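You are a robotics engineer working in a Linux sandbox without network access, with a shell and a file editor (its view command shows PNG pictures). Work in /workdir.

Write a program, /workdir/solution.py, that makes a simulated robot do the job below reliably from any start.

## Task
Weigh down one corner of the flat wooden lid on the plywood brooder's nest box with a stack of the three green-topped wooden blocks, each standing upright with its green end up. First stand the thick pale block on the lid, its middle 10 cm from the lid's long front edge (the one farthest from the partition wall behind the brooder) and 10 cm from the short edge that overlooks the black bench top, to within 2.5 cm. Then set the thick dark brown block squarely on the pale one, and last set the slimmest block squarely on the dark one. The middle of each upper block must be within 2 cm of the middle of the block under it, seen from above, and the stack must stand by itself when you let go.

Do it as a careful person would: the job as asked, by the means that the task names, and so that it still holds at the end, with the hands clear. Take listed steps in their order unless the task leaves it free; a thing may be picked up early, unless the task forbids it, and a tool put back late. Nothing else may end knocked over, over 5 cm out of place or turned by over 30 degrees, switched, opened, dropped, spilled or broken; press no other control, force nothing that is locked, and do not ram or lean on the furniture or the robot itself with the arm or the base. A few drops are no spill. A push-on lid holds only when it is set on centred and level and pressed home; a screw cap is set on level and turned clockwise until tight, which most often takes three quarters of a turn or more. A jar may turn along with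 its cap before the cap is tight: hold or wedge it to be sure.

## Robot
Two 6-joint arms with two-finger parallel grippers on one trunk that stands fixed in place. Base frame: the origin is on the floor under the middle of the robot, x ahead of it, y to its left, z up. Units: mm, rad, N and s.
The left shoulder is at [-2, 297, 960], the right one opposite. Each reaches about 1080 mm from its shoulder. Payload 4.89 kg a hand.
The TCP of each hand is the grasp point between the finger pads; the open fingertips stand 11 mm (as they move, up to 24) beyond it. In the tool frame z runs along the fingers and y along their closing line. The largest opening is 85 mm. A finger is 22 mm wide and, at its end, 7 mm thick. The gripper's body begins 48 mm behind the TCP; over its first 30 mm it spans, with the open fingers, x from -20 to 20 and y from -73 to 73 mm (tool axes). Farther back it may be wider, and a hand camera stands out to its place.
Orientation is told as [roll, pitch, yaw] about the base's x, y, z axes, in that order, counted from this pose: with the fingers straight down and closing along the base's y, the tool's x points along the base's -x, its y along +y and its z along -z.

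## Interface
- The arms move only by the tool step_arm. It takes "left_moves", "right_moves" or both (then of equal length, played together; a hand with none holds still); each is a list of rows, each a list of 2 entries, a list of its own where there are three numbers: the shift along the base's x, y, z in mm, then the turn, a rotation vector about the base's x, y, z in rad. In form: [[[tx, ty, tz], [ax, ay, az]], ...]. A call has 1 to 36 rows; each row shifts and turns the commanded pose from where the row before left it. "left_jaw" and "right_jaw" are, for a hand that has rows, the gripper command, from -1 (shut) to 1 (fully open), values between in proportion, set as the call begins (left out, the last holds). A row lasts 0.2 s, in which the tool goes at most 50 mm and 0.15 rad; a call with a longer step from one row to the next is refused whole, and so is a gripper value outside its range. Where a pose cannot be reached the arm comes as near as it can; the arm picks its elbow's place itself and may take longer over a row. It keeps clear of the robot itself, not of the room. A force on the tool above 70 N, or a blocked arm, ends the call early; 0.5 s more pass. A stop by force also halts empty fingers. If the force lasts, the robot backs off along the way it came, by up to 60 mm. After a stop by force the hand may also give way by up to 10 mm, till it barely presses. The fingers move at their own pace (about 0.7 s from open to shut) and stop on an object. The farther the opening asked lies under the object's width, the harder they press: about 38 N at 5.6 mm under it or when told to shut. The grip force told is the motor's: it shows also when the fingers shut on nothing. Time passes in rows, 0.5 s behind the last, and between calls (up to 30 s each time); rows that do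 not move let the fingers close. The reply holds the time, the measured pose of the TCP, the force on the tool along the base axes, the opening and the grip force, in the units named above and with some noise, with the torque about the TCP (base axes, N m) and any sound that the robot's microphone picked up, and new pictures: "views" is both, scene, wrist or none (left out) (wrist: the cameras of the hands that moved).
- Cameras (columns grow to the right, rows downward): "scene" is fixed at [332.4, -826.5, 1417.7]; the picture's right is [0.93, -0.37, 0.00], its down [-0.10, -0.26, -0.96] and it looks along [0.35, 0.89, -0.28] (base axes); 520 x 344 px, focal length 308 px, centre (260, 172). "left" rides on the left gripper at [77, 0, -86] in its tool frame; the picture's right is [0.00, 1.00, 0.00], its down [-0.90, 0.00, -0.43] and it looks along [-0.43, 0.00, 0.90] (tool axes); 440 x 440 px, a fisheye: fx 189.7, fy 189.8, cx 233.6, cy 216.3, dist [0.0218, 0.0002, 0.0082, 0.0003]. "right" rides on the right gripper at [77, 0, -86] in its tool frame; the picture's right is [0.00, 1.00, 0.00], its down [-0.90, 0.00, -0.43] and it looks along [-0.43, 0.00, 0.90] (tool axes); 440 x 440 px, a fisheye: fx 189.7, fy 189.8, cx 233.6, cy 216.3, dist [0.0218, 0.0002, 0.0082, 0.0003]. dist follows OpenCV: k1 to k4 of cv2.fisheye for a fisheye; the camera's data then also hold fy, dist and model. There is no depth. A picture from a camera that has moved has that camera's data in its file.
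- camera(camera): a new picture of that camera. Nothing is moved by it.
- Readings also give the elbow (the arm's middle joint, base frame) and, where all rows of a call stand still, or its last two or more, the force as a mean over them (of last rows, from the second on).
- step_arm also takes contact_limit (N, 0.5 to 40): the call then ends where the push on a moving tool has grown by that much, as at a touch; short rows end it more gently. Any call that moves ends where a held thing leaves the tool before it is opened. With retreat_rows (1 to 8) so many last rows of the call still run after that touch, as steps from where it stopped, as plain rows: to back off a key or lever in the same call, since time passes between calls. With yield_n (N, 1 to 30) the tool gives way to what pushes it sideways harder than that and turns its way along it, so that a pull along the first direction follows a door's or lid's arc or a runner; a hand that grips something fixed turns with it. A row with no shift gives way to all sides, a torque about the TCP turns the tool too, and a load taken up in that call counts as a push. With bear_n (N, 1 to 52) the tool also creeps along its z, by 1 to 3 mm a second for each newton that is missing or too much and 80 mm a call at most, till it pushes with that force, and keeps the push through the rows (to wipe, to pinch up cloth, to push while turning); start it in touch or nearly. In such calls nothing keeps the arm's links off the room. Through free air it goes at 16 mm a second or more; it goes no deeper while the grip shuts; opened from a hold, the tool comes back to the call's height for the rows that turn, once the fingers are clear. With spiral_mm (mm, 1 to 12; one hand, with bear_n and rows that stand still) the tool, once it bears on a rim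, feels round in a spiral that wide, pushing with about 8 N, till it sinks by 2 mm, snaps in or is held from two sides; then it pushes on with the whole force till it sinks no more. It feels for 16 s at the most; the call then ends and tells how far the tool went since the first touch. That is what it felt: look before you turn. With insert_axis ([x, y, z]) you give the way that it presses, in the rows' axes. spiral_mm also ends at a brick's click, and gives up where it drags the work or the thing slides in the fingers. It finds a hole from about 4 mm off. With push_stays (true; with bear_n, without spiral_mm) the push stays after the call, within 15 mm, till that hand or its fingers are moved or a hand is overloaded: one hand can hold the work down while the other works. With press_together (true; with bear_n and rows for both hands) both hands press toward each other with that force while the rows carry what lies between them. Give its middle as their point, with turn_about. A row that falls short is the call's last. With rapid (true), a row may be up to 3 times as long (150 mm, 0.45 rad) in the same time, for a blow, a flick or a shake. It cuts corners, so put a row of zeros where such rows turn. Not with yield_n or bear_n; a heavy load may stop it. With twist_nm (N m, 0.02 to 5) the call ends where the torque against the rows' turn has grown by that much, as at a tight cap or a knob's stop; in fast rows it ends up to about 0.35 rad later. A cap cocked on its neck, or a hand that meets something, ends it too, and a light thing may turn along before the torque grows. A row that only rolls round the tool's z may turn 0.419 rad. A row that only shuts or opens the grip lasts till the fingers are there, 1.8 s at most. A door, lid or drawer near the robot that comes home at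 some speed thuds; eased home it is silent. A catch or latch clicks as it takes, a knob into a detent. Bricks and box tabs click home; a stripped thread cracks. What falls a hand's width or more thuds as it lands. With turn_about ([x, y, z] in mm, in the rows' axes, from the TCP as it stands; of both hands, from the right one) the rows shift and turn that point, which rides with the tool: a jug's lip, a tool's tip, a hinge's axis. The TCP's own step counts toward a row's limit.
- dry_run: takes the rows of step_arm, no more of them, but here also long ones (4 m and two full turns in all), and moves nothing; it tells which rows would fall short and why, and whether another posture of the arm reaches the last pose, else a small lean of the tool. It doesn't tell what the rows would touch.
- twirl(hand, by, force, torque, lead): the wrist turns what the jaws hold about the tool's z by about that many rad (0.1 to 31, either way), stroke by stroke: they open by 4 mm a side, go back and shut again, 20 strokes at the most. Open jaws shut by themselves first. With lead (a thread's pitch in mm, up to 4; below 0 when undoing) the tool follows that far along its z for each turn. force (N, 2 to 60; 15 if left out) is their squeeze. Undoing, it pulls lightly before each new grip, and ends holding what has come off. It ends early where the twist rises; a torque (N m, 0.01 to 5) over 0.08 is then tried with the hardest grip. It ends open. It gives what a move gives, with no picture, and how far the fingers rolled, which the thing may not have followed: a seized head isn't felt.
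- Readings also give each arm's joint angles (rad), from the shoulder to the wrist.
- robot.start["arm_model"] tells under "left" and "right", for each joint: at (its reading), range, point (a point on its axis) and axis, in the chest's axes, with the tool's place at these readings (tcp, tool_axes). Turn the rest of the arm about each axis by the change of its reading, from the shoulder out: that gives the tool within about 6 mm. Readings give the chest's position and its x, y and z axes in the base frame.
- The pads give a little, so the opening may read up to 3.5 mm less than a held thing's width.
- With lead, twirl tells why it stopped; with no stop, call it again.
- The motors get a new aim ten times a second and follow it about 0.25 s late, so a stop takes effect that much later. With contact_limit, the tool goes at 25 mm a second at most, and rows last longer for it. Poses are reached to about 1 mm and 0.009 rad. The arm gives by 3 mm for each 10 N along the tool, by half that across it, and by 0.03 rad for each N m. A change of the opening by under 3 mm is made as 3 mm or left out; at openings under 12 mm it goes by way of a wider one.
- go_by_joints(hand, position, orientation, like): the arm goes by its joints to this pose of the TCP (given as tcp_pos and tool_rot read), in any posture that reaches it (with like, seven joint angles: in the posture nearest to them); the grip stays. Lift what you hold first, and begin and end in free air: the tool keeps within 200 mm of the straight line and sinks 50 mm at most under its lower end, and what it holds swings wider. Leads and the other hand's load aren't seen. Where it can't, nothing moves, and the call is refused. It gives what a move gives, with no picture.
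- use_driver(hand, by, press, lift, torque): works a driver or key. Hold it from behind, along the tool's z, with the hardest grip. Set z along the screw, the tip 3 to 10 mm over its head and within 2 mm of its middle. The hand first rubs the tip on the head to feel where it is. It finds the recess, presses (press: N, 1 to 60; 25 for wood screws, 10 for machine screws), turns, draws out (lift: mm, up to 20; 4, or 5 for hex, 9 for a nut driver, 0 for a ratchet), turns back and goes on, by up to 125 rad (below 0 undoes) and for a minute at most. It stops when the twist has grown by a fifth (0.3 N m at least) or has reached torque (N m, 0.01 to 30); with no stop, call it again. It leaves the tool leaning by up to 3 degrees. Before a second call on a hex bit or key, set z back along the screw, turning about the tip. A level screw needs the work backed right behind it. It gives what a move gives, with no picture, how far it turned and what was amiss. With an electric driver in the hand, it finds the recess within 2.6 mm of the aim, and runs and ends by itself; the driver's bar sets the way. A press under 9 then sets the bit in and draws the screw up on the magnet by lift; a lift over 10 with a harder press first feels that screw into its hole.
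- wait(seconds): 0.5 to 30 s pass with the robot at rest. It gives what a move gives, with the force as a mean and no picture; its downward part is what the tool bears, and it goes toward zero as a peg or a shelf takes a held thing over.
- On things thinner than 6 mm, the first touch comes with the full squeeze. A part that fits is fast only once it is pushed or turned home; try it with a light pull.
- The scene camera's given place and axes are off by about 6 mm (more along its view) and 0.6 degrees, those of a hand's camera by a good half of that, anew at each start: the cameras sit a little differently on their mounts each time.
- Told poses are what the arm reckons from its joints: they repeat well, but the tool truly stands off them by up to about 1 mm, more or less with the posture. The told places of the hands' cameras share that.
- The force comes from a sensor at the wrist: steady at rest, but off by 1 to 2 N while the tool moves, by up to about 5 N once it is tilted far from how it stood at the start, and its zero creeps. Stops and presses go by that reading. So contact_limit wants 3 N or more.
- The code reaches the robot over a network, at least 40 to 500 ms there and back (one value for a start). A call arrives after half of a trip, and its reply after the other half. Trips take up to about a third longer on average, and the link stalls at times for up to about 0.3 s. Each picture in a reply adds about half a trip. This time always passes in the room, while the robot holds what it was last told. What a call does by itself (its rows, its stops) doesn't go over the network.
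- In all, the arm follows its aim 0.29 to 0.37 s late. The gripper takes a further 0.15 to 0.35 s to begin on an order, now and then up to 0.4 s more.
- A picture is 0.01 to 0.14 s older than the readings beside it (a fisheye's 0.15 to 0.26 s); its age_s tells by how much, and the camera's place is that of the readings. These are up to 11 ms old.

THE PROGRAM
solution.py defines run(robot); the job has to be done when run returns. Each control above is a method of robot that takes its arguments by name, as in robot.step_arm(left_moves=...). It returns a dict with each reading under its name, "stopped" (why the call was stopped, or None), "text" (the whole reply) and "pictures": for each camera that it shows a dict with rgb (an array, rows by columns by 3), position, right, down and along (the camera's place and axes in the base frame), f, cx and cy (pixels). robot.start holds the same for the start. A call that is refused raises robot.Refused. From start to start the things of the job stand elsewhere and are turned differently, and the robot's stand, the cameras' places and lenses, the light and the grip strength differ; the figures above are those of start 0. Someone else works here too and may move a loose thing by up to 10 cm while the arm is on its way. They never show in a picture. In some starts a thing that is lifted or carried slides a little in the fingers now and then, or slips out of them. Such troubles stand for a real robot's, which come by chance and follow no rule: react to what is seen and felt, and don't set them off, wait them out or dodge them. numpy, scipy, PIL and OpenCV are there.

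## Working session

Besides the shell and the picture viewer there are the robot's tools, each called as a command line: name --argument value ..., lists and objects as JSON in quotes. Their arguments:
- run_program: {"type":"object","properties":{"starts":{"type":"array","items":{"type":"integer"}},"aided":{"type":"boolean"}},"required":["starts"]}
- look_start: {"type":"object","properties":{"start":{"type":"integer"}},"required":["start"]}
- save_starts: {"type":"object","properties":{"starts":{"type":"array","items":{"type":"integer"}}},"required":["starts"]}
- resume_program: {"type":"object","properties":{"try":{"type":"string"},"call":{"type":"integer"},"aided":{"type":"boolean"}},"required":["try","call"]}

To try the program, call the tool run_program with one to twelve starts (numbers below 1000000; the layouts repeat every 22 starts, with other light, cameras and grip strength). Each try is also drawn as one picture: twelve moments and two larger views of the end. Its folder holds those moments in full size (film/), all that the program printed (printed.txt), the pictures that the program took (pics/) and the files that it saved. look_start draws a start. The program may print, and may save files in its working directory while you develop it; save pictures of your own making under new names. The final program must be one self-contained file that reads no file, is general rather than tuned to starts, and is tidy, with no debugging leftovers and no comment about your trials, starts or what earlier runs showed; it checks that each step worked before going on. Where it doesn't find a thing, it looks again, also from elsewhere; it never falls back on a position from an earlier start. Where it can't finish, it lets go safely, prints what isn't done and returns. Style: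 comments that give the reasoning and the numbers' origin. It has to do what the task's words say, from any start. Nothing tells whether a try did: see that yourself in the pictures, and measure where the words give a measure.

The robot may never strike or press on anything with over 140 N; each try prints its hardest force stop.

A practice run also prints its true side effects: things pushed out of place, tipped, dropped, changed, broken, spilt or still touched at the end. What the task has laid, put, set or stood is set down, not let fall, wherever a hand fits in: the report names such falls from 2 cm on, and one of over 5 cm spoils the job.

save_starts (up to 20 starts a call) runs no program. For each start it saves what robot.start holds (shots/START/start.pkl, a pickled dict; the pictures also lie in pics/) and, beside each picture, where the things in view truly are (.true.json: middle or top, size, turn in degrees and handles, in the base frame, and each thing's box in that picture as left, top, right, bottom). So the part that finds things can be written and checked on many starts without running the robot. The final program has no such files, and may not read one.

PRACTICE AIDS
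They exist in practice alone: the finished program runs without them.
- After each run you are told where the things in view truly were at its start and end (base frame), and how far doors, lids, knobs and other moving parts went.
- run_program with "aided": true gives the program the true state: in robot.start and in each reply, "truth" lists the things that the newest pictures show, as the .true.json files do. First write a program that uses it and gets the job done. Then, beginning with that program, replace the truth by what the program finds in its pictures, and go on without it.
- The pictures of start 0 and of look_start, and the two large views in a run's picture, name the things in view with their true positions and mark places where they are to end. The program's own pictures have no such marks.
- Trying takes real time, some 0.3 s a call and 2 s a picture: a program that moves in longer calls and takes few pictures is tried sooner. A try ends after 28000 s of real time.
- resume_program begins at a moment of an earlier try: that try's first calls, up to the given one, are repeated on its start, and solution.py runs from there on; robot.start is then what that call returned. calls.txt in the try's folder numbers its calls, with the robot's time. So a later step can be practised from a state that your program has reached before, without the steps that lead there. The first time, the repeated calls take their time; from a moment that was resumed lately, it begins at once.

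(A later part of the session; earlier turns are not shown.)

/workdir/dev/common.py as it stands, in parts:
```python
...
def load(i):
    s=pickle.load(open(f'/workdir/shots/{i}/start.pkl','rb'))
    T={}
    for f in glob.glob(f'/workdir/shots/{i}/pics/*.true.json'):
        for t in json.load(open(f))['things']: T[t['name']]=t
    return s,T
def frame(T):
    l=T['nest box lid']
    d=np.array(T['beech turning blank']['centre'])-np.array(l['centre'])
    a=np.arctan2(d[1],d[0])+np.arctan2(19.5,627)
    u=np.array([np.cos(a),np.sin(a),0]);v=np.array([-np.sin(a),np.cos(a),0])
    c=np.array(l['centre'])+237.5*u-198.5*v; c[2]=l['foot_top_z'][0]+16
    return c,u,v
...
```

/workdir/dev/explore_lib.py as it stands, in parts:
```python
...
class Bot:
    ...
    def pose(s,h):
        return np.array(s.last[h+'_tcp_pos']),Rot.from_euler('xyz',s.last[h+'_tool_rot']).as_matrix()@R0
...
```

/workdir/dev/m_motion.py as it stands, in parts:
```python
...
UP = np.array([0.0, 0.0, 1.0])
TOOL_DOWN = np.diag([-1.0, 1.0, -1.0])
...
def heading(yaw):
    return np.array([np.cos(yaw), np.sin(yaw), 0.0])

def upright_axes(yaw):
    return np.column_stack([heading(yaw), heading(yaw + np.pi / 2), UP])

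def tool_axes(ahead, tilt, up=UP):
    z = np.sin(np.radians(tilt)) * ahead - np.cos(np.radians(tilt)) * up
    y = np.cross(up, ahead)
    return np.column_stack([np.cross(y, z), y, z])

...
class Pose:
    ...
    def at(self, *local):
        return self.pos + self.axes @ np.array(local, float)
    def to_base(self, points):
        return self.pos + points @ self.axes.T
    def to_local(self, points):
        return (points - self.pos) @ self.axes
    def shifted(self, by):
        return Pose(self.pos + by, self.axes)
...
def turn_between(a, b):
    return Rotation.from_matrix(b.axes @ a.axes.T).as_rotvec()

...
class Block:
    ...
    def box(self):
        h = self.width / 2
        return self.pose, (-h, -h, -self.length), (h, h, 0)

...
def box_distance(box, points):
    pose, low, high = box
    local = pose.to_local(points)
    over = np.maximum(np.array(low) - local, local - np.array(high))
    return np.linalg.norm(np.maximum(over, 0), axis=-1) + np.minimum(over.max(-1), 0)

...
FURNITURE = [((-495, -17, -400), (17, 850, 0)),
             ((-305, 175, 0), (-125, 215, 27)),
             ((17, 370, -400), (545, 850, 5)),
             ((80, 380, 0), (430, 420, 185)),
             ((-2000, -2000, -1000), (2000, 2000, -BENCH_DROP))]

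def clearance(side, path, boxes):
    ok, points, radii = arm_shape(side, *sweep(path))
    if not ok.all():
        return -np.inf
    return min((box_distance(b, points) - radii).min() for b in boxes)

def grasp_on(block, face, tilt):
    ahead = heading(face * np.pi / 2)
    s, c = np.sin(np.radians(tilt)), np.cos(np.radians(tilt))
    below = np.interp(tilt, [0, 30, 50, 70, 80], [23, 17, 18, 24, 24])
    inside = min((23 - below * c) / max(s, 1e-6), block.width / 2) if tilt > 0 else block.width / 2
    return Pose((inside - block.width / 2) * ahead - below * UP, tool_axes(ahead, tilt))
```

```bash
cd /workdir/dev; sed -i 's/((-2000, -2000, -1000), (2000, 2000, -BENCH_DROP))/((-500, -190, -1000), (560, 850, -BENCH_DROP))/' m_motion.py; cat > t_plan2.py <<'E'
from common import *
from m_motion import *
tilts=(0,15,30,40,50,60,70)
for i in (19,12,1,14,13):
    s,T=load(i);c,u,v=frame(T);c[2]-=3
    lid=Pose(c,np.column_stack([u,v,UP]));yaw=np.arctan2(u[1],u[0])
    F=[(lid,a,b) for a,b in FURNITURE]
    mk=lambda a,b,w,l,y=0,z=-320:Block(Pose(lid.at(a,b,z+l),upright_axes(yaw+y)),w,l)
    W,B=mk(270,180,70,108),mk(390,180,54,101)
    P=mk(-100,100,72,103,0,15)
    can={(h,t):max(clearance(h,[P.pose@grasp_on(P,f,t)],F) for f in(1,2))>5 for h in('left','right') for t in tilts}
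    print(i,[k for k in can if can[k]])
    for b in range(80,281,25):
      line=''
      for y in(-.35,0,.35):
        for a in range(55,246,25):
            A=mk(a,b,72,103,y)
            cs=A.pose.to_base(np.array([[x,yy,-50] for x in(-36,0,36) for yy in(-36,0,36)]))
            if np.hypot(a-145,b-180)>105 or min(box_distance(o,cs).min() for o in F+[W.box()])<1: line+='      ';continue
            best=(-99,'-');bd=(-99,'-')
            for h in('left','right'):
                for f in(1,2):
                    for t in tilts:
                        g=A.pose@grasp_on(A,f,t)
                        cl=clearance(h,[g.shifted(-50*g.axes[:,2]),g,g.shifted(UP*130)],F+[W.box(),B.box()])
                        if cl>best[0]:best=(cl,h[0]+str(f))
                        if cl>bd[0] and can[h,t]:bd=(cl,h[0].upper()+str(f))
            r=bd if bd[0]>7 else best
            line+=' %2s%3.0f'%(r[1],r[0])
        line+='|'
      print(b,line)
E
time python3 t_plan2.py
```

```text
19 [('left', 30), ('left', 40), ('left', 50), ('left', 60), ('left', 70), ('right', 60), ('right', 70)]
80                    L2 35 L1 39                  |                   L2 43 L1 65                  |                   L1 62 L1 63                  |
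105        L2 54 L2 50 L2 28 L1 35 L1 59 L1 63      |       L2 26 L2 23 L1 40 L1 57 L1 48 L1 48      |       L1 14 L1 37 L1 61 L1 42 L1 32 L1 31      |
130        L2 49 L2 45 L2 28 L1 33 L1 41            | L2 25 L2  8 L1 15 L1 40 L1 38 L1 24            |       L1 14 L1 37 L1 42 L1 28 L1  8 l2 29      |
155        L2 27 L2 22 L2 22 L1 33 L1 19            | L2 23 r2 26 L1 15 L1 40 L1 28 r2 35            |       L1 14 L1 37 L1 26 L1 10 r2 36            |
180        L2 12 r2 28 L1  9 L1 31 L1 10            | L2 23 r2 26 L1 15 L1 37 L1 17 r2 39            |       L1 14 L1 37 L1 22 r2 44 l2 20            |
205        L2 10 r2 27 r1 30 L1 15 L1 10            | L2 23 r2 26 L1 15 L1 33 L1 13 r2 34            |       L1 14 L1 36 L1 22 r2 32 r2 17            |
230        L2 10 r2 27 l2 26 L1 14 L1  8 r2 16      | r2 10 r2 11 L1 15 L1 32 L1 13 r2 14            |       L1 14 L1 36 L1 22 r1 11 r1 14            |
255        L2 10 r2 16 r1 23 r1 27 L1  7 r2  2      |       L2 18 L2 18 L1 32 L1  9 r2  1 r1 -4      |       L1 14 L1 26 L1 19 L1  9 l1 11 l1 11      |
280                    r1 23 r1 30                  |                   R1 14 L1  7                  |                   L1 26 L1 16                  |
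12 [('left', 30), ('left', 40), ('left', 50), ('left', 60), ('left', 70), ('right', 40), ('right', 50), ('right', 60), ('right', 70)]
80                    L2 35 L1 39                  |                   L2 43 L1 65                  |                   L1 62 L1 63                  |
105        L2 54 L2 50 L2 28 L1 37 L1 61 L1 63      |       L2 26 L2 23 L1 40 L1 57 L1 48 L1 48      |       L1 14 L1 37 L1 61 L1 42 L1 32 L1 31      |
130        L2 46 L2 45 L2 28 L1 34 L1 41            | L2 16 L2  8 L1 15 L1 40 L1 38 L1 24            |       L1 14 L1 37 L1 42 L1 28 L1  8 r2 29      |
155        L2 27 L2 22 L2 22 L1 33 L1 19            | L2 16 r2 26 L1 15 L1 40 L1 28 r2 35            |       L1 14 L1 37 L1 26 L1 10 r2 36            |
180        L2 12 r2 28 L1  9 L1 18 L1 10            | r2 23 r2 26 L1 15 L1 37 L1 17 r2 39            |       L1 14 L1 37 L1 22 r2 44 r2 20            |
205        L2 10 r2 27 r1 37 L1 14 L1 10            | r2 23 r2 26 L1 15 R1 33 L1  9 r2 35            |       L1 14 L1 36 L1 17 r2 42 r2 17            |
230        r2 26 r2 27 r1 32 R1 10 R1  8 r2 29      | r2 25 r2 26 L1 15 R1 33 R1  9 r2 35            |       L1 14 R1 34 R1 17 r2 35 r2 17            |
255        r2 26 r2 27 r2 26 R1 10 R1  8 r2 22      |       R2 19 R2 18 R1 33 R2 11 r1 19 r1 20      |       R1 12 R1 34 R1 18 L1  9 r1 19 r1 22      |
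280                    r2 24 R1 10                  |                   R1 33 R2 11                  |                   R1 27 L1 16                  |
1 [('left', 15), ('left', 30), ('left', 40), ('left', 50), ('left', 60), ('left', 70)]
80                    L2 41 L1 48                  |                   L2 54 L1 65                  |                   L1 62 L1 63                  |
105        L2 54 L2 51 L2 37 L1 48 L1 67 L1 65      |       L2 26 L2 41 L2 41 L1 57 L1 50 L1 49      |       L2 16 L1 37 L1 61 L1 42 L1 32 L1 32      |
130        L2 49 L2 45 L2 37 L1 48 L1 42            | L2 25 L2 21 L2 29 L1 40 L1 38 L1 25            |       L1 14 L1 37 L1 42 L1 28 L2 26 L1  7      |
155        L2 27 L2 36 L2 37 L1 34 L1 20            | L2 23 L2 18 L2 26 L1 40 L1 28 r2 35            |       L1 14 L1 37 L1 27 L2 26 L2 17            |
180        L2 14 L2 28 L2 27 L1 31 L1 10            | L2 23 L2 15 L2 26 L1 37 L2 26 L2 14            |       L1 14 L1 37 L2 27 L2 14 l2 20            |
205        L2 11 L2 27 L2 26 L2 26 L2 17            | L2 23 L2 13 L2 26 L1 35 L2 26 l2 26            |       L2 27 L1 36 L2 37 L2 14 l2 17            |
230        L2 10 L2 27 L2 26 L2 26 L2 26 l2 29      | L2 25 L2 11 L2 29 L1 33 L2 28 l2 24            |       L2 28 L1 36 L2 37 L2 14 l2 17            |
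255        L2 10 L2 27 L2 26 L2 26 L2 26 l2 29      |       L2 26 L2 29 L2 41 L2 30 l2 22 l1 20      |       L1 14 L1 36 L2 25 L1 16 L1 11 L1 11      |
280                    L2 30 L2 30                  |                   L1 19 L2 17                  |                   L1 27 L1 28                  |
14 [('left', 15), ('left', 30), ('left', 40), ('left', 50), ('left', 60), ('left', 70), ('right', 50), ('right', 60), ('right', 70)]
80                    L2 41 L1 48                  |                   L2 43 L1 65                  |                   L1 62 L1 63                  |
105        L2 54 L2 50 L2 32 L1 48 L1 62 L1 63      |       L2 26 L2 23 L1 40 L1 57 L1 50 L1 49      |       L1 14 L1 37 L1 61 L1 42 L1 32 L1 32      |
130        L2 46 L2 45 L2 28 L1 34 L1 41            | L2 12 L2  8 L1 15 L1 40 L1 38 L1 25            |       L1 14 L1 37 L1 42 L1 28 L2 26 L1  7      |
155        L2 26 L2 22 L2 24 L1 33 L1 19            | L2 12 r2 26 L1 15 L1 40 L1 28 r2 35            |       L1 14 L1 37 L1 26 L2 26 L2 17            |
180        L2 12 r2 28 L2 23 L1 16 L1 10            | L2 11 r2 26 L1 15 L1 37 L2 26 L2 14            |       L1 14 L1 37 L1 22 L2 14 r2 20            |
205        L2 10 r2 27 L2 23 L2 26 L2 17            | L2 10 r2 26 L1 15 L1 32 L2 26 r2 35            |       L1 14 L1 35 L1 17 r2 42 r2 17            |
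230        L2 10 r2 27 L2 22 L2 26 L2 26 r2 29      | L2 10 L2  8 L1 15 R1 32 L2 28 r2 35            |       L1 14 R1 26 L1 13 r2 33 r2 17            |
255        L2 10 r2 27 L2 22 L2 26 L2 26 r2 19      |       L2 19 L2 18 R1 32 R1  7 r1 15 r1 19      |       R1 12 R1 24 L1 13 L1  9 L1 11 L1 11      |
280                    r1 23 r1 30                  |                   R1 32 R1  7                  |                   R1 16 L1 16                  |
13 [('left', 0), ('left', 15), ('left', 30), ('left', 40), ('left', 50), ('left', 60), ('left', 70), ('right', 50), ('right', 60), ('right', 70)]
80                    L2 41 L1 48                  |                   L2 47 L1 65                  |                   L1 62 L1 63                  |
105        L2 54 L2 50 L2 37 L1 48 L1 65 L1 65      |       L2 26 L2 23 L1 40 L1 57 L1 50 L1 49      |       L1 14 L1 37 L1 61 L1 42 L1 32 L1 32      |
130        L2 46 L2 45 L2 36 L1 36 L1 41            | L2 22 L2  8 L2 17 L1 40 L1 38 L1 25            |       L1 14 L1 37 L1 42 L1 28 L2 26 L2 29      |
155        L2 27 L2 22 L2 33 L1 33 L1 19            | L2 21 r2 26 L2 16 L1 40 L1 28 L2  9            |       L1 14 L1 37 L2 26 L2 26 L2 17            |
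180        L2 12 L2 12 L2 27 L1 30 L1 10            | L2 19 r2 26 L1 15 L1 37 L2 26 L2 14            |       L1 14 L1 37 L2 27 L2 14 L2  7            |
205        L2 10 L2 11 L2 26 L2 26 L2 17            | L2 18 r2 23 L1 15 L1 33 L2 26 r2 25            |       L2 27 L1 36 L2 29 L2 14 r2 17            |
230        L2 10 L2  9 L2 26 L2 26 L2 26 L2 25      | L2 17 L2  8 L1 15 L1 32 L2 28 l2  6            |       L2 28 R1 36 L2 28 L2 14 r1  5            |
255        L2 10 L2  8 L2 26 L2 26 L2 26 L2 24      |       L2 26 L2 23 L2 32 L2 30 l2  6 L1 20      |       R1 12 R1 36 L2 25 L2 14 L1 11 L1 24      |
280                    L2 28 L2 30                  |                   R1 32 L2 17                  |                   L1 16 L1 16                  |
real	0m20.488s
user	0m20.622s
sys	0m0.027s
```

```bash
cd /workdir/dev; cat > m_aided.py <<'E'

import pickle
NAMES=['ash turning blank','walnut turning blank','beech turning blank']
class Bot:
    def __init__(s,robot):
        s.r=robot;s.last=robot.start;s.T={};s.log=[];s.note(robot.start)
    def note(s,rep):
        if 'left_tcp_pos' in rep: s.last=rep
        for t in rep.get('truth') or []: s.T[t['name']]=t
        return rep
    def pose(s,h):
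        return Pose(np.array(s.last[h+'_tcp_pos']),Rotation.from_euler('xyz',s.last[h+'_tool_rot']).as_matrix()@TOOL_DOWN)
    def move(s,h,P,step=40,jaw=None,tag='',**k):
        P0=s.pose(h);rv=turn_between(P0,P);d=P.pos-P0.pos
        n=int(max(1,np.ceil(np.linalg.norm(d)/step),np.ceil(np.linalg.norm(rv)/.12)))
        k[h+'_moves']=[[(d/n).tolist(),(rv/n).tolist()]]*n
        if jaw is not None:k[h+'_jaw']=jaw
        rep=s.note(s.r.step_arm(**k))
        extra={k:v for k,v in rep.items() if k not in s.r.start and 'joints allow' not in k}
        print(tag,h,'t',rep['t'],'err',np.round(s.pose(h).pos-P.pos,1),rep['stopped'],'F',rep[h+'_wrist_force'],'open',rep[h+'_opening'],rep[h+'_grasp_force'],extra)
        return rep
    def pic(s,c,tag):
        rep=s.note(s.r.camera(camera=c))
        s.log.append(dict(tag=tag,cam=c,pic=dict(rep['pictures'][c]),truth=dict(s.T),tool=(s.pose(c).pos,s.pose(c).axes),opening=s.last[c+'_opening']))
    def block(s,name):
        t=s.T[name];p=np.array(t['centre']);p[2]=t['foot_top_z'][1]
        return Block(Pose(p,upright_axes(np.radians(t['yaw']))),t['size'][0],t['size'][2])
    def rel(s,name,tag):
        t=s.T[name];print('   REL',tag,name[:3],np.round((np.array(t['centre'])-s.pose('left').pos)@s.lid.axes),'loc',np.round(s.lid.to_local(np.array(t['centre']))),t['yaw'],t['tilt'])
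def job(b):
    l=b.T['nest box lid'];d=np.array(b.T[NAMES[2]]['centre'])-np.array(l['centre'])
    yaw=np.arctan2(d[1],d[0])+np.arctan2(19.5,627);ax=upright_axes(yaw);u,v=ax[:,0],ax[:,1]
    c=np.array(l['centre'])+237.5*u-198.5*v;c[2]=l['foot_top_z'][0]+13
    lid=b.lid=Pose(c,ax);F=[(lid,x,y) for x,y in FURNITURE]
    b.move('right',Pose(np.array([470,-220,1490.]),tool_axes(heading(.5),30)));b.pic('right','s1')
    b.move('left',Pose(np.array([520,220,1490.]),tool_axes(heading(-.3),30)));b.pic('left','s1')
    b.move('left',Pose(lid.at(-60,-20,190),tool_axes(v,5)));b.pic('left','s2')
    b.move('right',Pose(lid.at(560,200,120),tool_axes(-u,15)));b.pic('right','s3')
    b.move('left',Pose(lid.at(220,20,80),tool_axes(v,25)));b.pic('left','s3');b.rel(NAMES[0],'s3')
    base=lid.at(-100,100,0)
    for name,tilt in zip(NAMES,(60,60,70)):
        for tag,back,up in(('far',60,190),('near',10,115)):
            B=b.block(name);g=B.pose@grasp_on(B,1,tilt)
            b.move('left',g.shifted(-back*v+up*UP));b.pic('left',tag+':'+name[:3]);b.rel(name,tag)
        B=b.block(name);G=grasp_on(B,1,tilt);g=B.pose@G
        cl=clearance('left',[g.shifted(115*UP),g],F+[b.block(n).box() for n in NAMES if n!=name]);print('clear',cl)
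        if cl<0: return
        b.move('left',g.shifted(60*UP));b.move('left',g,step=15)
        b.move('left',g,jaw=-1,tag='close');b.pic('left','held0:'+name[:3]);b.rel(name,'held0')
        put=Pose(base+B.length*UP,ax)@G
        lift=g.shifted(UP*(c[2]+B.length+25-g.pos[2]))
        over=Pose(put.pos+130*u+25*UP,put.axes)
        for k,P in enumerate((g.shifted(40*UP),lift,over,put.shifted(20*UP))):
            r=b.move('left',P,step=25,tag='carry');b.pic('left','held%d:'%(k+1)+name[:3]);b.rel(name,'held%d'%(k+1))
            if r['stopped'] or r['left_opening']<40:
                print(r['text']);b.r.wait(seconds=1);b.pic('right','lost');b.pic('left','lost');b.rel(name,'LOST');return
        b.move('left',put.shifted(-8*UP),step=1.5,contact_limit=5,tag='down');b.pic('left','down:'+name[:3]);b.rel(name,'down')
        P=b.pose('left');b.move('left',P,jaw=1)
        b.move('left',P.shifted(-60*v+15*UP),step=20)
        b.move('left',P.shifted(-(190 if tilt==70 else 100)*v+150*UP));b.pic('left','after:'+name[:3]);b.rel(name,'after')
        base=b.block(name).pose.pos
        b.move('left',Pose(lid.at(220,-60,250),tool_axes(v,60)))
    b.move('right',Pose(lid.at(330,160,440),tool_axes(-u,70)));b.pic('right','end')
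def run(robot):
    b=Bot(robot)
    try: job(b)
    finally: pickle.dump(b.log,open('log.pkl','wb'))
E
cat m_motion.py m_aided.py > ../solution.py
```

```text
(no output)
```

run_program --starts '[0,1,2,3,4,5,6,7,8,9,10,11]' --aided true

```text
start 0: the program ran to its end; ended at 126 s after 81 calls; force stops 0; side effects: none; picture: runs/004_start0/film.png
truly, at the start (base frame, mm): ash turning blank middle [675.0, -117.0, 936.0], turned -141.0 degrees; nest box lid middle [984.0, 109.0, 1210.0], turned -141.0 degrees; walnut turning blank middle [578.0, -195.0, 938.0], turned -141.0 degrees; beech turning blank middle [484.0, -270.0, 935.0], turned -141.0 degrees
truly, at the end (base frame, mm): ash turning blank middle [816.0, 98.0, 1255.0], turned -141.0 degrees; nest box lid middle [984.0, 109.0, 1210.0], turned -141.0 degrees; walnut turning blank middle [817.0, 96.0, 1361.0], turned -142.0 degrees; beech turning blank middle [818.0, 94.0, 1465.0], turned -142.0 degrees
truly, parts that move: brooder door slides from 0 (shut) to 250 (open) mm: 199.4 at the start, 199.4 to 199.4 on the way, 199.4 at the end; brooder door bolt slides from 0 (shut) to 22 (open) mm: 0 at the start, 0 to 0 on the way, 0 at the end; vice jaw slides from 0 (shut) to 100 (open) mm: 96 at the start, 96 to 96 on the way, 96 at the end; vice handle turns from 0 (shut) to 4500 (open) degrees: 4320 at the start, 4320 to 4320 on the way, 4320 at the end
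-0.03, 1.17, -0.48]}
 left t 78.8 err [-0.4  0.1  0.2] None F [-1.2, 1.6, 3.5] open 85.2 0.0 {}
 left t 80.5 err [ 0.4 -0.1 -0.3] None F [-1.0, 2.5, 3.6] open 85.2 0.1 {}
   REL after wal [   1.  122. -183.] loc [-99. 104. 157.] -142.0 0
 left t 83.7 err [-0.6 -0.1 -0.4] None F [-1.2, 2.1, 3.8] open 85.2 0.0 {}
 left t 86.7 err [-0.4 -0.   0.1] None F [-1.0, 3.0, 4.9] open 85.2 0.1 {}
   REL far bee [  -0.   71. -216.] loc [ 390.  179. -269.] -141.0 0
 left t 88.6 err [ 0.5 -0.6 -0.3] None F [-1.3, 2.1, 4.4] open 85.2 0.1 {}
   REL near bee [  -0.   20. -141.] loc [ 390.  179. -269.] -141.0 0
clear 9.540070085680327
 left t 90.4 err [-0.6 -0.1  0. ] None F [-1.4, 2.6, 4.6] open 85.2 0.0 {}
 left t 92.3 err [ 0.7  0.  -0.1] None F [-1.3, 2.4, 4.6] open 85.2 0.1 {}
close left t 94.5 err [-0.3  0.3 -0.1] None F [-1.8, 1.9, 4.5] open 53.9 37.7 {}
   REL held0 bee [  1.  13. -26.] loc [ 390.  180. -269.] -141.0 0
carry left t 96.3 err [ 0.2 -0.1  0.5] None F [-1.0, 2.6, 2.3] open 53.9 37.4 {}
   REL held1 bee [  1.  12. -26.] loc [ 390.  180. -229.] -141.0 0
carry left t 100.4 err [ 0.1 -0.6  0.2] None F [-1.2, 2.7, 2.3] open 53.9 37.9 {}
   REL held2 bee [  1.  12. -26.] loc [391. 181. 100.] -141.0 0
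carry left t 105.2 err [-1.1  1.2  0. ] None F [-1.5, 2.4, 2.2] open 53.9 37.4 {}
   REL held3 bee [ -0.  13. -26.] loc [ 31. 104. 287.] -142.0 0
carry left t 108.0 err [ 0.1 -0.5  0.4] None F [-1.6, 1.9, 2.0] open 53.9 37.5 {}
   REL held4 bee [  0.  13. -26.] loc [-99. 106. 282.] -142.0 0
down left t 112.6 err [ 0.4 -0.7  7.6] stopped in row 17 (left hand): the force on the tool changed by as much as was asked; the commanded pose now lies on the row's line, as far along as the tool got F [-0.7, 2.5, 5.2] open 53.9 37.7 {'stopped in row 17 (left hand)': "the force on the tool changed by as much as was asked; the commanded pose now lies on the row's line, as far along as the tool got"}
   REL down bee [  0.  13. -27.] loc [-99. 106. 261.] -142.0 0
 left t 114.8 err [ 0.  -0.1  0.1] None F [-1.9, 2.9, 4.4] open 85.2 0.0 {'left_mean force': [-1.65, 2.91, 4.62], 'right_mean force': [-0.21, 1.13, -0.66]}
 left t 116.6 err [-0.6  0.1  0.2] None F [-1.3, 2.5, 4.1] open 85.2 0.1 {}
 left t 118.6 err [0.4 0.8 0.1] None F [-1.5, 2.1, 4.3] open 85.2 0.2 {}
   REL after bee [   1.  203. -177.] loc [-99. 106. 261.] -142.0 0
 left t 122.0 err [-0.1 -0.2 -0.8] None F [-0.5, 2.5, 4.2] open 85.2 0.0 {}
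 right t 124.9 err [-0.6 -0.1  0.2] None F [-3.3, 1.1, -2.2] open 85.2 0.0 {}

start 1: the program ran to its end; ended at 58 s after 46 calls; force stops 0; side effects: walnut turning blank is still touched; picture: runs/004_start1/film.png
truly, at the start (base frame, mm): ash turning blank middle [685.0, 154.0, 937.0], turned -128.0 degrees; nest box lid middle [935.0, 444.0, 1211.0], turned -128.0 degrees; walnut turning blank middle [608.0, 56.0, 939.0], turned -128.0 degrees; beech turning blank middle [533.0, -38.0, 935.0], turned -128.0 degrees; brooder door middle [786.0, -77.0, 1242.0], slid to 199.4 (shut 0.0, open 250.0)
truly, at the end (base frame, mm): ash turning blank middle [772.0, 398.0, 1256.0], turned -128.0 degrees; nest box lid middle [935.0, 444.0, 1211.0], turned -128.0 degrees; walnut turning blank middle [605.0, 60.0, 939.0], turned -127.0 degrees; beech turning blank middle [533.0, -38.0, 935.0], turned -128.0 degrees; vice jaw middle [555.0, 216.0, 826.0], slid to 96.0 (shut 0.0, open 100.0); brooder door bolt middle [714.0, -136.0, 1121.0], slid to 0.0 (shut 0.0, open 22.0); vice handle middle [536.0, 230.0, 751.0], turned to 4320.0 degrees (shut 0.0, open 4500.0); brooder door middle [786.0, -77.0, 1242.0], slid to 199.4 (shut 0.0, open 250.0)
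truly, parts that move: brooder door slides from 0 (shut) to 250 (open) mm: 199.4 at the start, 199.4 to 199.4 on the way, 199.4 at the end; brooder door bolt slides from 0 (shut) to 22 (open) mm: 0 at the start, 0 to 0 on the way, 0 at the end; vice jaw slides from 0 (shut) to 100 (open) mm: 96 at the start, 96 to 96 on the way, 96 at the end; vice handle turns from 0 (shut) to 4500 (open) degrees: 4320 at the start, 4320 to 4320 on the way, 4320 at the end
s asked; the commanded pose now lies on the row's line, as far along as the tool got"}
   REL down ash [  0.  21. -33.] loc [-101.  100.   53.] -128.0 1
 left t 37.5 err [-0.3 -0.1 -0.5] None F [2.0, -1.9, 1.4] open 84.8 0.1 {'left_mean force': [2.12, -1.91, 0.49], 'right_mean force': [-0.12, 0.21, 0.75]}
 left t 39.1 err [ 0.3 -0.2  0.4] None F [2.5, -2.0, 0.8] open 85.2 0.1 {}
 left t 40.8 err [-0.5  0.6 -0.1] None F [2.2, -2.1, 0.6] open 85.2 0.0 {}
   REL after ash [   0.  121. -184.] loc [-101.   98.   52.] -128.0 0
 left t 43.8 err [-0.5 -0.7  0.2] None F [2.0, -1.5, 1.0] open 85.2 0.1 {}
 left t 46.6 err [ 0.1  0.1 -0.2] None F [2.1, -1.9, 1.4] open 84.8 0.0 {}
   REL far wal [   0.   81. -223.] loc [ 270.  180. -265.] -128.0 0
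 left t 48.4 err [-0.  -0.8  0.5] None F [1.7, -1.6, 1.4] open 85.2 0.0 {}
   REL near wal [  -1.   30. -148.] loc [ 270.  180. -265.] -128.0 0
clear 32.77038827300726
 left t 49.9 err [ 0.2  0.4 -1.1] None F [1.9, -1.6, 1.3] open 85.2 0.0 {}
 left t 51.6 err [-0.4  0.4  0.4] None F [2.0, -1.9, 1.3] open 85.2 0.1 {}
close left t 53.6 err [-0.1 -0.2  0.7] None F [3.2, -2.8, 2.8] open 69.6 31.3 {}
   REL held0 wal [ -0.  21. -34.] loc [ 270.  180. -265.] -128.0 0
carry left t 55.5 err [-0.1 -0.4 -0.3] stopped in row 2 (left hand): the held thing left the tool; the commanded pose is now the measured one F [2.3, -2.4, 2.9] open 59.2 0.0 {'stopped in row 2 (left hand)': 'the held thing left the tool; the commanded pose is now the measured one'}
   REL held1 wal [ -0.  15. -73.] loc [ 270.  175. -265.] -127.0 0
t: 55.5
left_tcp_pos: [591.7, 68.3, 1011.7]
left_tool_rot: [-0.002, -1.045, -0.656]
left_wrist_force: [2.3, -2.4, 2.9]
left_wrist_torque: [0.22, 0.21, 0.03]
left_opening: 59.2
left_grasp_force: 0.0
left_joint angles: [0.23, 0.295, 0.0, 2.22, 3.517, 1.203, -0.225]
left_elbow: [179.2, 384.9, 1367.1]
right_tcp_pos: [445.4, -184.7, 1323.0]
right_tool_rot: [-0.004, -0.26, 0.907]
right_wrist_force: [-0.1, -0.1, 0.6]
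right_wrist_torque: [0.01, -0.01, -0.01]
right_opening: 85.2
right_grasp_force: 0.0
right_joint angles: [0.147, -0.202, 0.0, 1.347, 1.339, 1.395, -0.744]
right_elbow: [-25.1, -426.0, 1375.9]
left joints allow a turn about the tool's z of: [2.793, -3.142]
chest position: [-0.0, -0.1, 960.1]
chest axes: [[1.0, 0.0, 0.0], [0.0, 1.0, 0.0], [0.0, 0.0, 1.0]]
stopped in row 2 (left hand): the held thing left the tool; the commanded pose is now the measured one
   REL LOST wal [ -2.  16. -73.] loc [ 268.  175. -265.] -127.0 0

start 2: the program ran to its end; ended at 119 s after 81 calls; force stops 0; side effects: none; picture: runs/004_start2/film.png
truly, at the start (base frame, mm): ash turning blank middle [745.0, 71.0, 933.0], turned -134.0 degrees; nest box lid middle [1022.0, 336.0, 1207.0], turned -134.0 degrees; walnut turning blank middle [659.0, -19.0, 935.0], turned -134.0 degrees; beech turning blank middle [576.0, -105.0, 931.0], turned -134.0 degrees
truly, at the end (base frame, mm): ash turning blank middle [858.0, 304.0, 1252.0], turned -133.0 degrees; nest box lid middle [1022.0, 336.0, 1207.0], turned -134.0 degrees; walnut turning blank middle [858.0, 304.0, 1358.0], turned -133.0 degrees; beech turning blank middle [859.0, 304.0, 1462.0], turned -133.0 degrees
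truly, parts that move: brooder door slides from 0 (shut) to 250 (open) mm: 199.4 at the start, 199.4 to 199.4 on the way, 199.4 at the end; brooder door bolt slides from 0 (shut) to 22 (open) mm: 0 at the start, 0 to 0 on the way, 0 at the end; vice jaw slides from 0 (shut) to 100 (open) mm: 96 at the start, 96 to 96 on the way, 96 at the end; vice handle turns from 0 (shut) to 4500 (open) degrees: 4320 at the start, 4320 to 4320 on the way, 4320 at the end
}
   REL after wal [   0.  120. -184.] loc [-101.  102.  158.] -133.0 0
 left t 78.2 err [ 0.1  0.4 -1.5] None F [-0.8, -1.0, 1.7] open 85.1 0.0 {}
 left t 81.1 err [-0.7 -1.2  0.8] None F [-2.8, -1.0, 2.2] open 85.1 0.0 {}
   REL far bee [  -1.   71. -218.] loc [ 389.  179. -269.] -134.0 0
 left t 82.9 err [ 0.7 -0.  -0.6] None F [-2.2, -0.8, 2.1] open 85.1 0.1 {}
   REL near bee [   1.   21. -141.] loc [ 389.  179. -269.] -134.0 0
clear 10.871489396143033
 left t 84.6 err [-0.   0.3  0.4] None F [-2.0, -1.2, 2.2] open 85.1 0.0 {}
 left t 86.4 err [ 0.1  0.3 -0.4] None F [-2.3, -1.0, 2.2] open 85.1 0.1 {}
close left t 88.3 err [-0.1 -0.  -0.1] None F [-2.8, -1.2, 1.8] open 54.0 23.1 {}
   REL held0 bee [  0.  11. -27.] loc [ 389.  179. -269.] -134.0 0
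carry left t 89.9 err [-0.1 -0.5  0. ] None F [-2.3, -1.4, -0.5] open 54.0 22.6 {}
   REL held1 bee [  0.  12. -26.] loc [ 390.  180. -228.] -134.0 1
carry left t 94.0 err [ 0.2  0.2 -0.2] None F [-2.2, -1.5, -0.7] open 54.0 23.0 {}
   REL held2 bee [  0.  11. -27.] loc [389. 179.  99.] -134.0 0
carry left t 98.6 err [-0.7 -0.9  0.5] None F [-2.7, -1.4, 0.0] open 54.0 22.6 {}
   REL held3 bee [ -0.  11. -26.] loc [ 30. 102. 288.] -133.0 1
carry left t 101.0 err [-0.1  0.5  0.5] None F [-2.6, -1.3, -0.2] open 54.0 22.6 {}
   REL held4 bee [ -0.  12. -26.] loc [-102.  102.  283.] -133.0 0
down left t 105.7 err [0.2 0.8 7.9] stopped in row 17 (left hand): the force on the tool changed by as much as was asked; the commanded pose now lies on the row's line, as far along as the tool got F [-1.8, -1.0, 1.9] open 54.0 22.7 {'stopped in row 17 (left hand)': "the force on the tool changed by as much as was asked; the commanded pose now lies on the row's line, as far along as the tool got"}
   REL down bee [  0.  12. -27.] loc [-102.  102.  262.] -133.0 0
 left t 107.7 err [0. 0. 0.] None F [-2.2, -1.2, 2.0] open 85.1 0.1 {'left_mean force': [-2.18, -1.1, 1.95], 'right_mean force': [0.33, 0.39, -0.49]}
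 left t 109.3 err [ 0.4 -0.2  0.1] None F [-2.0, -1.2, 1.7] open 85.1 0.1 {}
 left t 112.1 err [ 3.5 -5.2 -7.9] None F [-2.5, -1.1, 2.1] open 85.1 0.0 {'left hand out of reach, approached as far as the arm can': 'row 5 (row 5: joint 3 at its end (1 is at the shoulder); short by 11.0 mm and 0.0 rad)'}
   REL after bee [  -1.  196. -169.] loc [-102.  102.  262.] -133.0 0
 left t 115.4 err [ 0.5  0.2 -0.3] None F [-1.5, -1.1, 1.8] open 85.1 0.1 {}
 right t 118.2 err [-0.8 -0.6  0.2] None F [2.0, 0.8, -0.4] open 85.1 0.1 {}

start 3: the program ran to its end; ended at 118 s after 81 calls; force stops 0; side effects: none; picture: runs/004_start3/film.png
truly, at the start (base frame, mm): ash turning blank middle [697.0, -44.0, 926.0], turned -136.0 degrees; nest box lid middle [984.0, 210.0, 1201.0], turned -136.0 degrees; walnut turning blank middle [607.0, -131.0, 929.0], turned -136.0 degrees; beech turning blank middle [521.0, -214.0, 925.0], turned -136.0 degrees
truly, at the end (base frame, mm): ash turning blank middle [816.0, 186.0, 1246.0], turned -136.0 degrees; nest box lid middle [984.0, 210.0, 1201.0], turned -136.0 degrees; walnut turning blank middle [815.0, 186.0, 1352.0], turned -136.0 degrees; beech turning blank middle [814.0, 187.0, 1456.0], turned -136.0 degrees
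truly, parts that move: brooder door slides from 0 (shut) to 250 (open) mm: 199.4 at the start, 199.4 to 199.4 on the way, 199.4 at the end; brooder door bolt slides from 0 (shut) to 22 (open) mm: 0 at the start, 0 to 0 on the way, 0 at the end; vice jaw slides from 0 (shut) to 100 (open) mm: 96 at the start, 96 to 96 on the way, 96 at the end; vice handle turns from 0 (shut) to 4500 (open) degrees: 4320 at the start, 4320 to 4320 on the way, 4320 at the end
6, -0.12]}
 left t 74.5 err [ 0.3  0.  -0.8] None F [3.2, -1.4, -2.8] open 85.2 0.0 {}
 left t 76.2 err [-0.   0.4 -0.6] None F [3.6, -0.8, -2.8] open 85.2 0.0 {}
   REL after wal [   0.  120. -183.] loc [-100.   98.  158.] -136.0 0
 left t 79.1 err [0.1 0.4 0.7] None F [3.8, -0.9, -2.5] open 85.2 0.0 {}
 left t 82.0 err [-1.  -0.2  0.1] None F [3.7, -0.5, -3.0] open 85.2 0.1 {}
   REL far bee [  -1.   72. -217.] loc [ 390.  179. -269.] -136.0 0
 left t 83.7 err [0.8 0.  0.1] None F [3.6, -0.6, -3.2] open 85.2 0.0 {}
   REL near bee [   1.   21. -142.] loc [ 390.  179. -269.] -136.0 0
clear 10.536985167167131
 left t 85.3 err [-0.4 -0.1 -0.3] None F [3.5, -0.8, -2.8] open 85.2 0.1 {}
 left t 86.9 err [0.  0.  0.4] None F [3.3, -0.9, -2.9] open 85.2 0.1 {}
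close left t 89.0 err [0.  0.1 0.1] None F [3.7, -0.7, -2.6] open 54.0 21.6 {}
   REL held0 bee [  0.  11. -27.] loc [ 390.  179. -269.] -136.0 0
carry left t 90.5 err [ 0.1 -0.2 -0.4] None F [3.6, -0.8, -5.7] open 54.0 21.4 {}
   REL held1 bee [ -0.  11. -27.] loc [ 390.  179. -229.] -136.0 1
carry left t 94.4 err [-0.1 -0.3  0.6] None F [3.8, -0.4, -5.8] open 54.0 21.5 {}
   REL held2 bee [ -0.  11. -27.] loc [390. 179. 100.] -136.0 1
carry left t 98.9 err [-0.4 -0.2 -0.2] None F [3.7, -0.9, -5.4] open 54.0 21.9 {}
   REL held3 bee [ -0.  12. -27.] loc [ 30.  98. 287.] -136.0 0
carry left t 101.3 err [0.2 0.6 0.2] None F [3.5, -0.9, -5.0] open 54.0 21.0 {}
   REL held4 bee [ -0.  11. -27.] loc [-100.   97.  282.] -136.0 1
down left t 105.6 err [-0.3  0.3  8. ] stopped in row 17 (left hand): the force on the tool changed by as much as was asked; the commanded pose now lies on the row's line, as far along as the tool got F [4.2, -0.1, -3.3] open 54.0 21.9 {'stopped in row 17 (left hand)': "the force on the tool changed by as much as was asked; the commanded pose now lies on the row's line, as far along as the tool got"}
   REL down bee [  1.  11. -27.] loc [-99.  97. 262.] -136.0 0
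 left t 107.7 err [ 0.7 -0.5 -0.1] None F [3.9, -0.8, -3.0] open 85.2 0.0 {'left_mean force': [3.81, -0.47, -3.17], 'right_mean force': [0.16, -0.53, 0.03]}
 left t 109.4 err [0.3 0.7 0.2] None F [3.8, -0.7, -3.2] open 85.2 0.1 {}
 left t 111.3 err [-0.5  0.  -0.1] None F [4.0, -1.2, -3.5] open 85.2 0.0 {}
   REL after bee [  -0.  201. -177.] loc [-100.   96.  262.] -136.0 0
 left t 114.4 err [-0.   0.1  0.2] None F [4.2, -0.5, -2.4] open 85.2 0.2 {}
 right t 117.2 err [-0.3 -0.3 -0.1] None F [0.9, -0.9, -0.3] open 85.2 0.0 {}

start 4: the program ran to its end; ended at 119 s after 81 calls; force stops 0; side effects: none; picture: runs/004_start4/film.png
truly, at the start (base frame, mm): ash turning blank middle [705.0, -70.0, 929.0], turned -134.0 degrees; nest box lid middle [982.0, 194.0, 1203.0], turned -134.0 degrees; walnut turning blank middle [618.0, -160.0, 931.0], turned -134.0 degrees; beech turning blank middle [535.0, -247.0, 928.0], turned -134.0 degrees
truly, at the end (base frame, mm): ash turning blank middle [816.0, 162.0, 1249.0], turned -133.0 degrees; nest box lid middle [982.0, 194.0, 1203.0], turned -134.0 degrees; walnut turning blank middle [817.0, 162.0, 1354.0], turned -133.0 degrees; beech turning blank middle [817.0, 162.0, 1459.0], turned -134.0 degrees
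truly, parts that move: brooder door slides from 0 (shut) to 250 (open) mm: 199.4 at the start, 199.4 to 199.4 on the way, 199.4 at the end; brooder door bolt slides from 0 (shut) to 22 (open) mm: 0 at the start, 0 to 0 on the way, 0 at the end; vice jaw slides from 0 (shut) to 100 (open) mm: 96 at the start, 96 to 96 on the way, 96 at the end; vice handle turns from 0 (shut) to 4500 (open) degrees: 4320 at the start, 4320 to 4320 on the way, 4320 at the end
0.54]}
 left t 74.9 err [ 0.   0.4 -0.2] None F [-3.4, -0.4, 4.7] open 84.8 0.0 {}
 left t 76.6 err [-0.8  0.1 -0.6] None F [-2.9, -0.7, 4.4] open 85.2 0.1 {}
   REL after wal [  -1.  122. -182.] loc [-101.  101.  157.] -133.0 0
 left t 79.6 err [-0.1  0.1  0.4] None F [-2.3, -0.9, 4.2] open 84.8 0.1 {}
 left t 82.5 err [-0.7 -0.6  0.8] None F [-5.2, 0.2, 6.1] open 85.2 0.1 {}
   REL far bee [  -1.   71. -217.] loc [ 390.  179. -269.] -134.0 0
 left t 84.3 err [0.4 0.4 0. ] None F [-3.4, 0.1, 4.6] open 85.2 0.1 {}
   REL near bee [   1.   21. -141.] loc [ 390.  179. -269.] -134.0 0
clear 9.528082471713219
 left t 86.0 err [0.1 0.2 0.1] None F [-4.2, 0.0, 5.2] open 85.2 0.0 {}
 left t 87.8 err [-0.1  0.4  0. ] None F [-4.1, 0.0, 5.4] open 85.2 0.0 {}
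close left t 89.7 err [ 0.2 -0.7  0.3] None F [-3.3, -0.7, 6.2] open 54.0 43.2 {}
   REL held0 bee [  0.  11. -26.] loc [ 391.  180. -269.] -134.0 0
carry left t 91.4 err [-0.2  0.6 -0.8] None F [-4.4, -0.3, 2.2] open 54.0 43.6 {}
   REL held1 bee [ -0.  11. -26.] loc [ 389.  178. -230.] -134.0 0
carry left t 95.4 err [0.2 0.2 1.2] None F [-3.5, -0.3, 2.4] open 54.0 43.1 {}
   REL held2 bee [ -0.  11. -26.] loc [389. 178. 101.] -134.0 1
carry left t 100.0 err [-0.4  0.1 -0.5] None F [-4.1, -0.9, 2.6] open 54.0 43.2 {}
   REL held3 bee [ -0.  11. -26.] loc [ 30. 101. 286.] -133.0 0
carry left t 102.5 err [ 0.3  0.  -0.1] None F [-3.9, -0.1, 2.9] open 54.0 43.5 {}
   REL held4 bee [  0.  11. -27.] loc [-101.  101.  281.] -134.0 0
down left t 106.7 err [-0.   0.1  8.3] stopped in row 16 (left hand): the force on the tool changed by as much as was asked; the commanded pose now lies on the row's line, as far along as the tool got F [-3.8, -0.8, 5.7] open 54.0 43.3 {'stopped in row 16 (left hand)': "the force on the tool changed by as much as was asked; the commanded pose now lies on the row's line, as far along as the tool got"}
   REL down bee [  0.  11. -26.] loc [-101.  101.  262.] -134.0 0
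 left t 108.8 err [0.1 0.  0.1] None F [-5.0, -1.0, 4.9] open 85.2 0.0 {'left_mean force': [-4.85, -1.04, 5.13], 'right_mean force': [0.54, 0.16, -0.82]}
 left t 110.4 err [ 0.4 -0.6 -0.5] None F [-3.1, -0.7, 4.6] open 85.2 0.1 {}
 left t 112.3 err [-0.5  0.2  0.4] None F [-4.3, 0.0, 5.0] open 85.2 0.0 {}
   REL after bee [  -0.  202. -177.] loc [-101.  101.  262.] -134.0 0
 left t 115.5 err [ 0.3 -0.1 -0.5] None F [-2.9, -0.9, 5.1] open 85.2 0.1 {}
 right t 118.5 err [-0.1 -0.1 -0.3] None F [-0.1, 2.0, -1.3] open 85.2 0.1 {}

start 5: the program ran to its end; ended at 135 s after 81 calls; force stops 0; side effects: none; picture: runs/004_start5/film.png
truly, at the start (base frame, mm): ash turning blank middle [713.0, -124.0, 926.0], turned -141.0 degrees; nest box lid middle [1020.0, 105.0, 1200.0], turned -141.0 degrees; walnut turning blank middle [616.0, -203.0, 928.0], turned -141.0 degrees; beech turning blank middle [523.0, -279.0, 925.0], turned -141.0 degrees
truly, at the end (base frame, mm): ash turning blank middle [851.0, 94.0, 1245.0], turned -140.0 degrees; nest box lid middle [1020.0, 105.0, 1200.0], turned -141.0 degrees; walnut turning blank middle [849.0, 94.0, 1351.0], turned -141.0 degrees; beech turning blank middle [848.0, 94.0, 1455.0], turned -140.0 degrees
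truly, parts that move: brooder door slides from 0 (shut) to 250 (open) mm: 199.4 at the start, 199.4 to 199.4 on the way, 199.4 at the end; brooder door bolt slides from 0 (shut) to 22 (open) mm: 0 at the start, 0 to 0 on the way, 0 at the end; vice jaw slides from 0 (shut) to 100 (open) mm: 96 at the start, 96 to 96 on the way, 96 at the end; vice handle turns from 0 (shut) to 4500 (open) degrees: 4320 at the start, 4320 to 4320 on the way, 4320 at the end
t_mean force': [-0.11, 0.81, 0.41]}
 left t 83.9 err [ 0.3 -0.  -0.8] None F [3.4, 0.0, -1.4] open 85.0 0.0 {}
 left t 85.7 err [0.1 0.2 0.1] None F [3.6, -0.3, -1.8] open 85.0 0.0 {}
   REL after wal [   1.  120. -183.] loc [-99.  98. 157.] -141.0 0
 left t 89.1 err [ 0.2 -0.   0.7] None F [2.9, 0.1, -1.1] open 85.0 0.1 {}
 left t 93.0 err [0.1 0.  0.4] None F [2.7, 0.2, -1.6] open 85.0 0.1 {}
   REL far bee [   0.   71. -216.] loc [ 390.  179. -269.] -141.0 0
 left t 95.1 err [-0.1 -0.2  0.1] None F [2.8, 0.9, -1.4] open 85.0 0.1 {}
   REL near bee [  -0.   21. -141.] loc [ 390.  179. -269.] -141.0 0
clear 9.57471425394624
 left t 97.9 err [ 0.3 -0.7  0. ] None F [2.7, 0.9, -1.3] open 85.0 0.1 {}
 left t 99.8 err [-0.6 -0.4 -0.1] None F [2.4, 0.6, -1.1] open 85.0 0.0 {}
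close left t 102.2 err [-0.2  0.1 -0.3] None F [3.0, 1.0, -1.6] open 53.8 22.9 {}
   REL held0 bee [  0.  12. -26.] loc [ 390.  179. -269.] -141.0 0
carry left t 104.1 err [ 0.1  0.1 -0.1] None F [2.4, 0.8, -3.5] open 53.8 23.4 {}
   REL held1 bee [  0.  11. -26.] loc [ 390.  179. -229.] -141.0 0
carry left t 108.6 err [0.4 0.4 0. ] None F [3.1, 0.4, -4.0] open 53.8 22.4 {}
   REL held2 bee [  1.  11. -26.] loc [390. 179. 100.] -141.0 0
carry left t 113.5 err [-0.7 -1.4 -0.3] None F [2.3, -0.1, -3.1] open 53.8 22.8 {}
   REL held3 bee [ -0.  11. -26.] loc [ 33.  99. 287.] -140.0 1
carry left t 116.3 err [-0.7 -0.1 -0.1] None F [2.5, 0.2, -3.6] open 53.8 22.4 {}
   REL held4 bee [  0.  11. -26.] loc [-98.  98. 282.] -140.0 0
down left t 121.2 err [-0.8  0.   7.6] stopped in row 17 (left hand): the force on the tool changed by as much as was asked; the commanded pose now lies on the row's line, as far along as the tool got F [3.6, 0.3, -0.8] open 53.8 23.1 {'stopped in row 17 (left hand)': "the force on the tool changed by as much as was asked; the commanded pose now lies on the row's line, as far along as the tool got"}
   REL down bee [  0.  11. -27.] loc [-98.  98. 261.] -140.0 0
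 left t 123.8 err [0. 0. 0.] None F [3.1, 0.7, -1.0] open 85.0 0.1 {'left_mean force': [3.11, 0.54, -1.07], 'right_mean force': [0.62, 0.26, 0.33]}
 left t 125.6 err [0.1 0.5 0.5] None F [3.0, 0.9, -1.2] open 85.0 0.1 {}
 left t 127.8 err [-0.1 -0.1 -0.7] None F [3.1, 0.3, -1.2] open 85.0 0.1 {}
   REL after bee [  -0.  201. -176.] loc [-98.  98. 261.] -140.0 0
 left t 131.5 err [-0.2 -0.5  0.4] None F [2.3, 0.6, -1.2] open 85.0 0.1 {}
 right t 134.7 err [ 0.1  0.5 -0.4] None F [1.7, -0.9, 0.1] open 85.0 0.0 {}

start 6: the program ran to its end; ended at 28 s after 25 calls; force stops 0; side effects: ash turning blank was dropped, not set down; picture: runs/004_start6/film.png
truly, at the start (base frame, mm): ash turning blank middle [672.0, -36.0, 925.0], turned -135.0 degrees; nest box lid middle [954.0, 222.0, 1199.0], turned -135.0 degrees; walnut turning blank middle [583.0, -124.0, 927.0], turned -135.0 degrees; beech turning blank middle [498.0, -209.0, 924.0], turned -135.0 degrees
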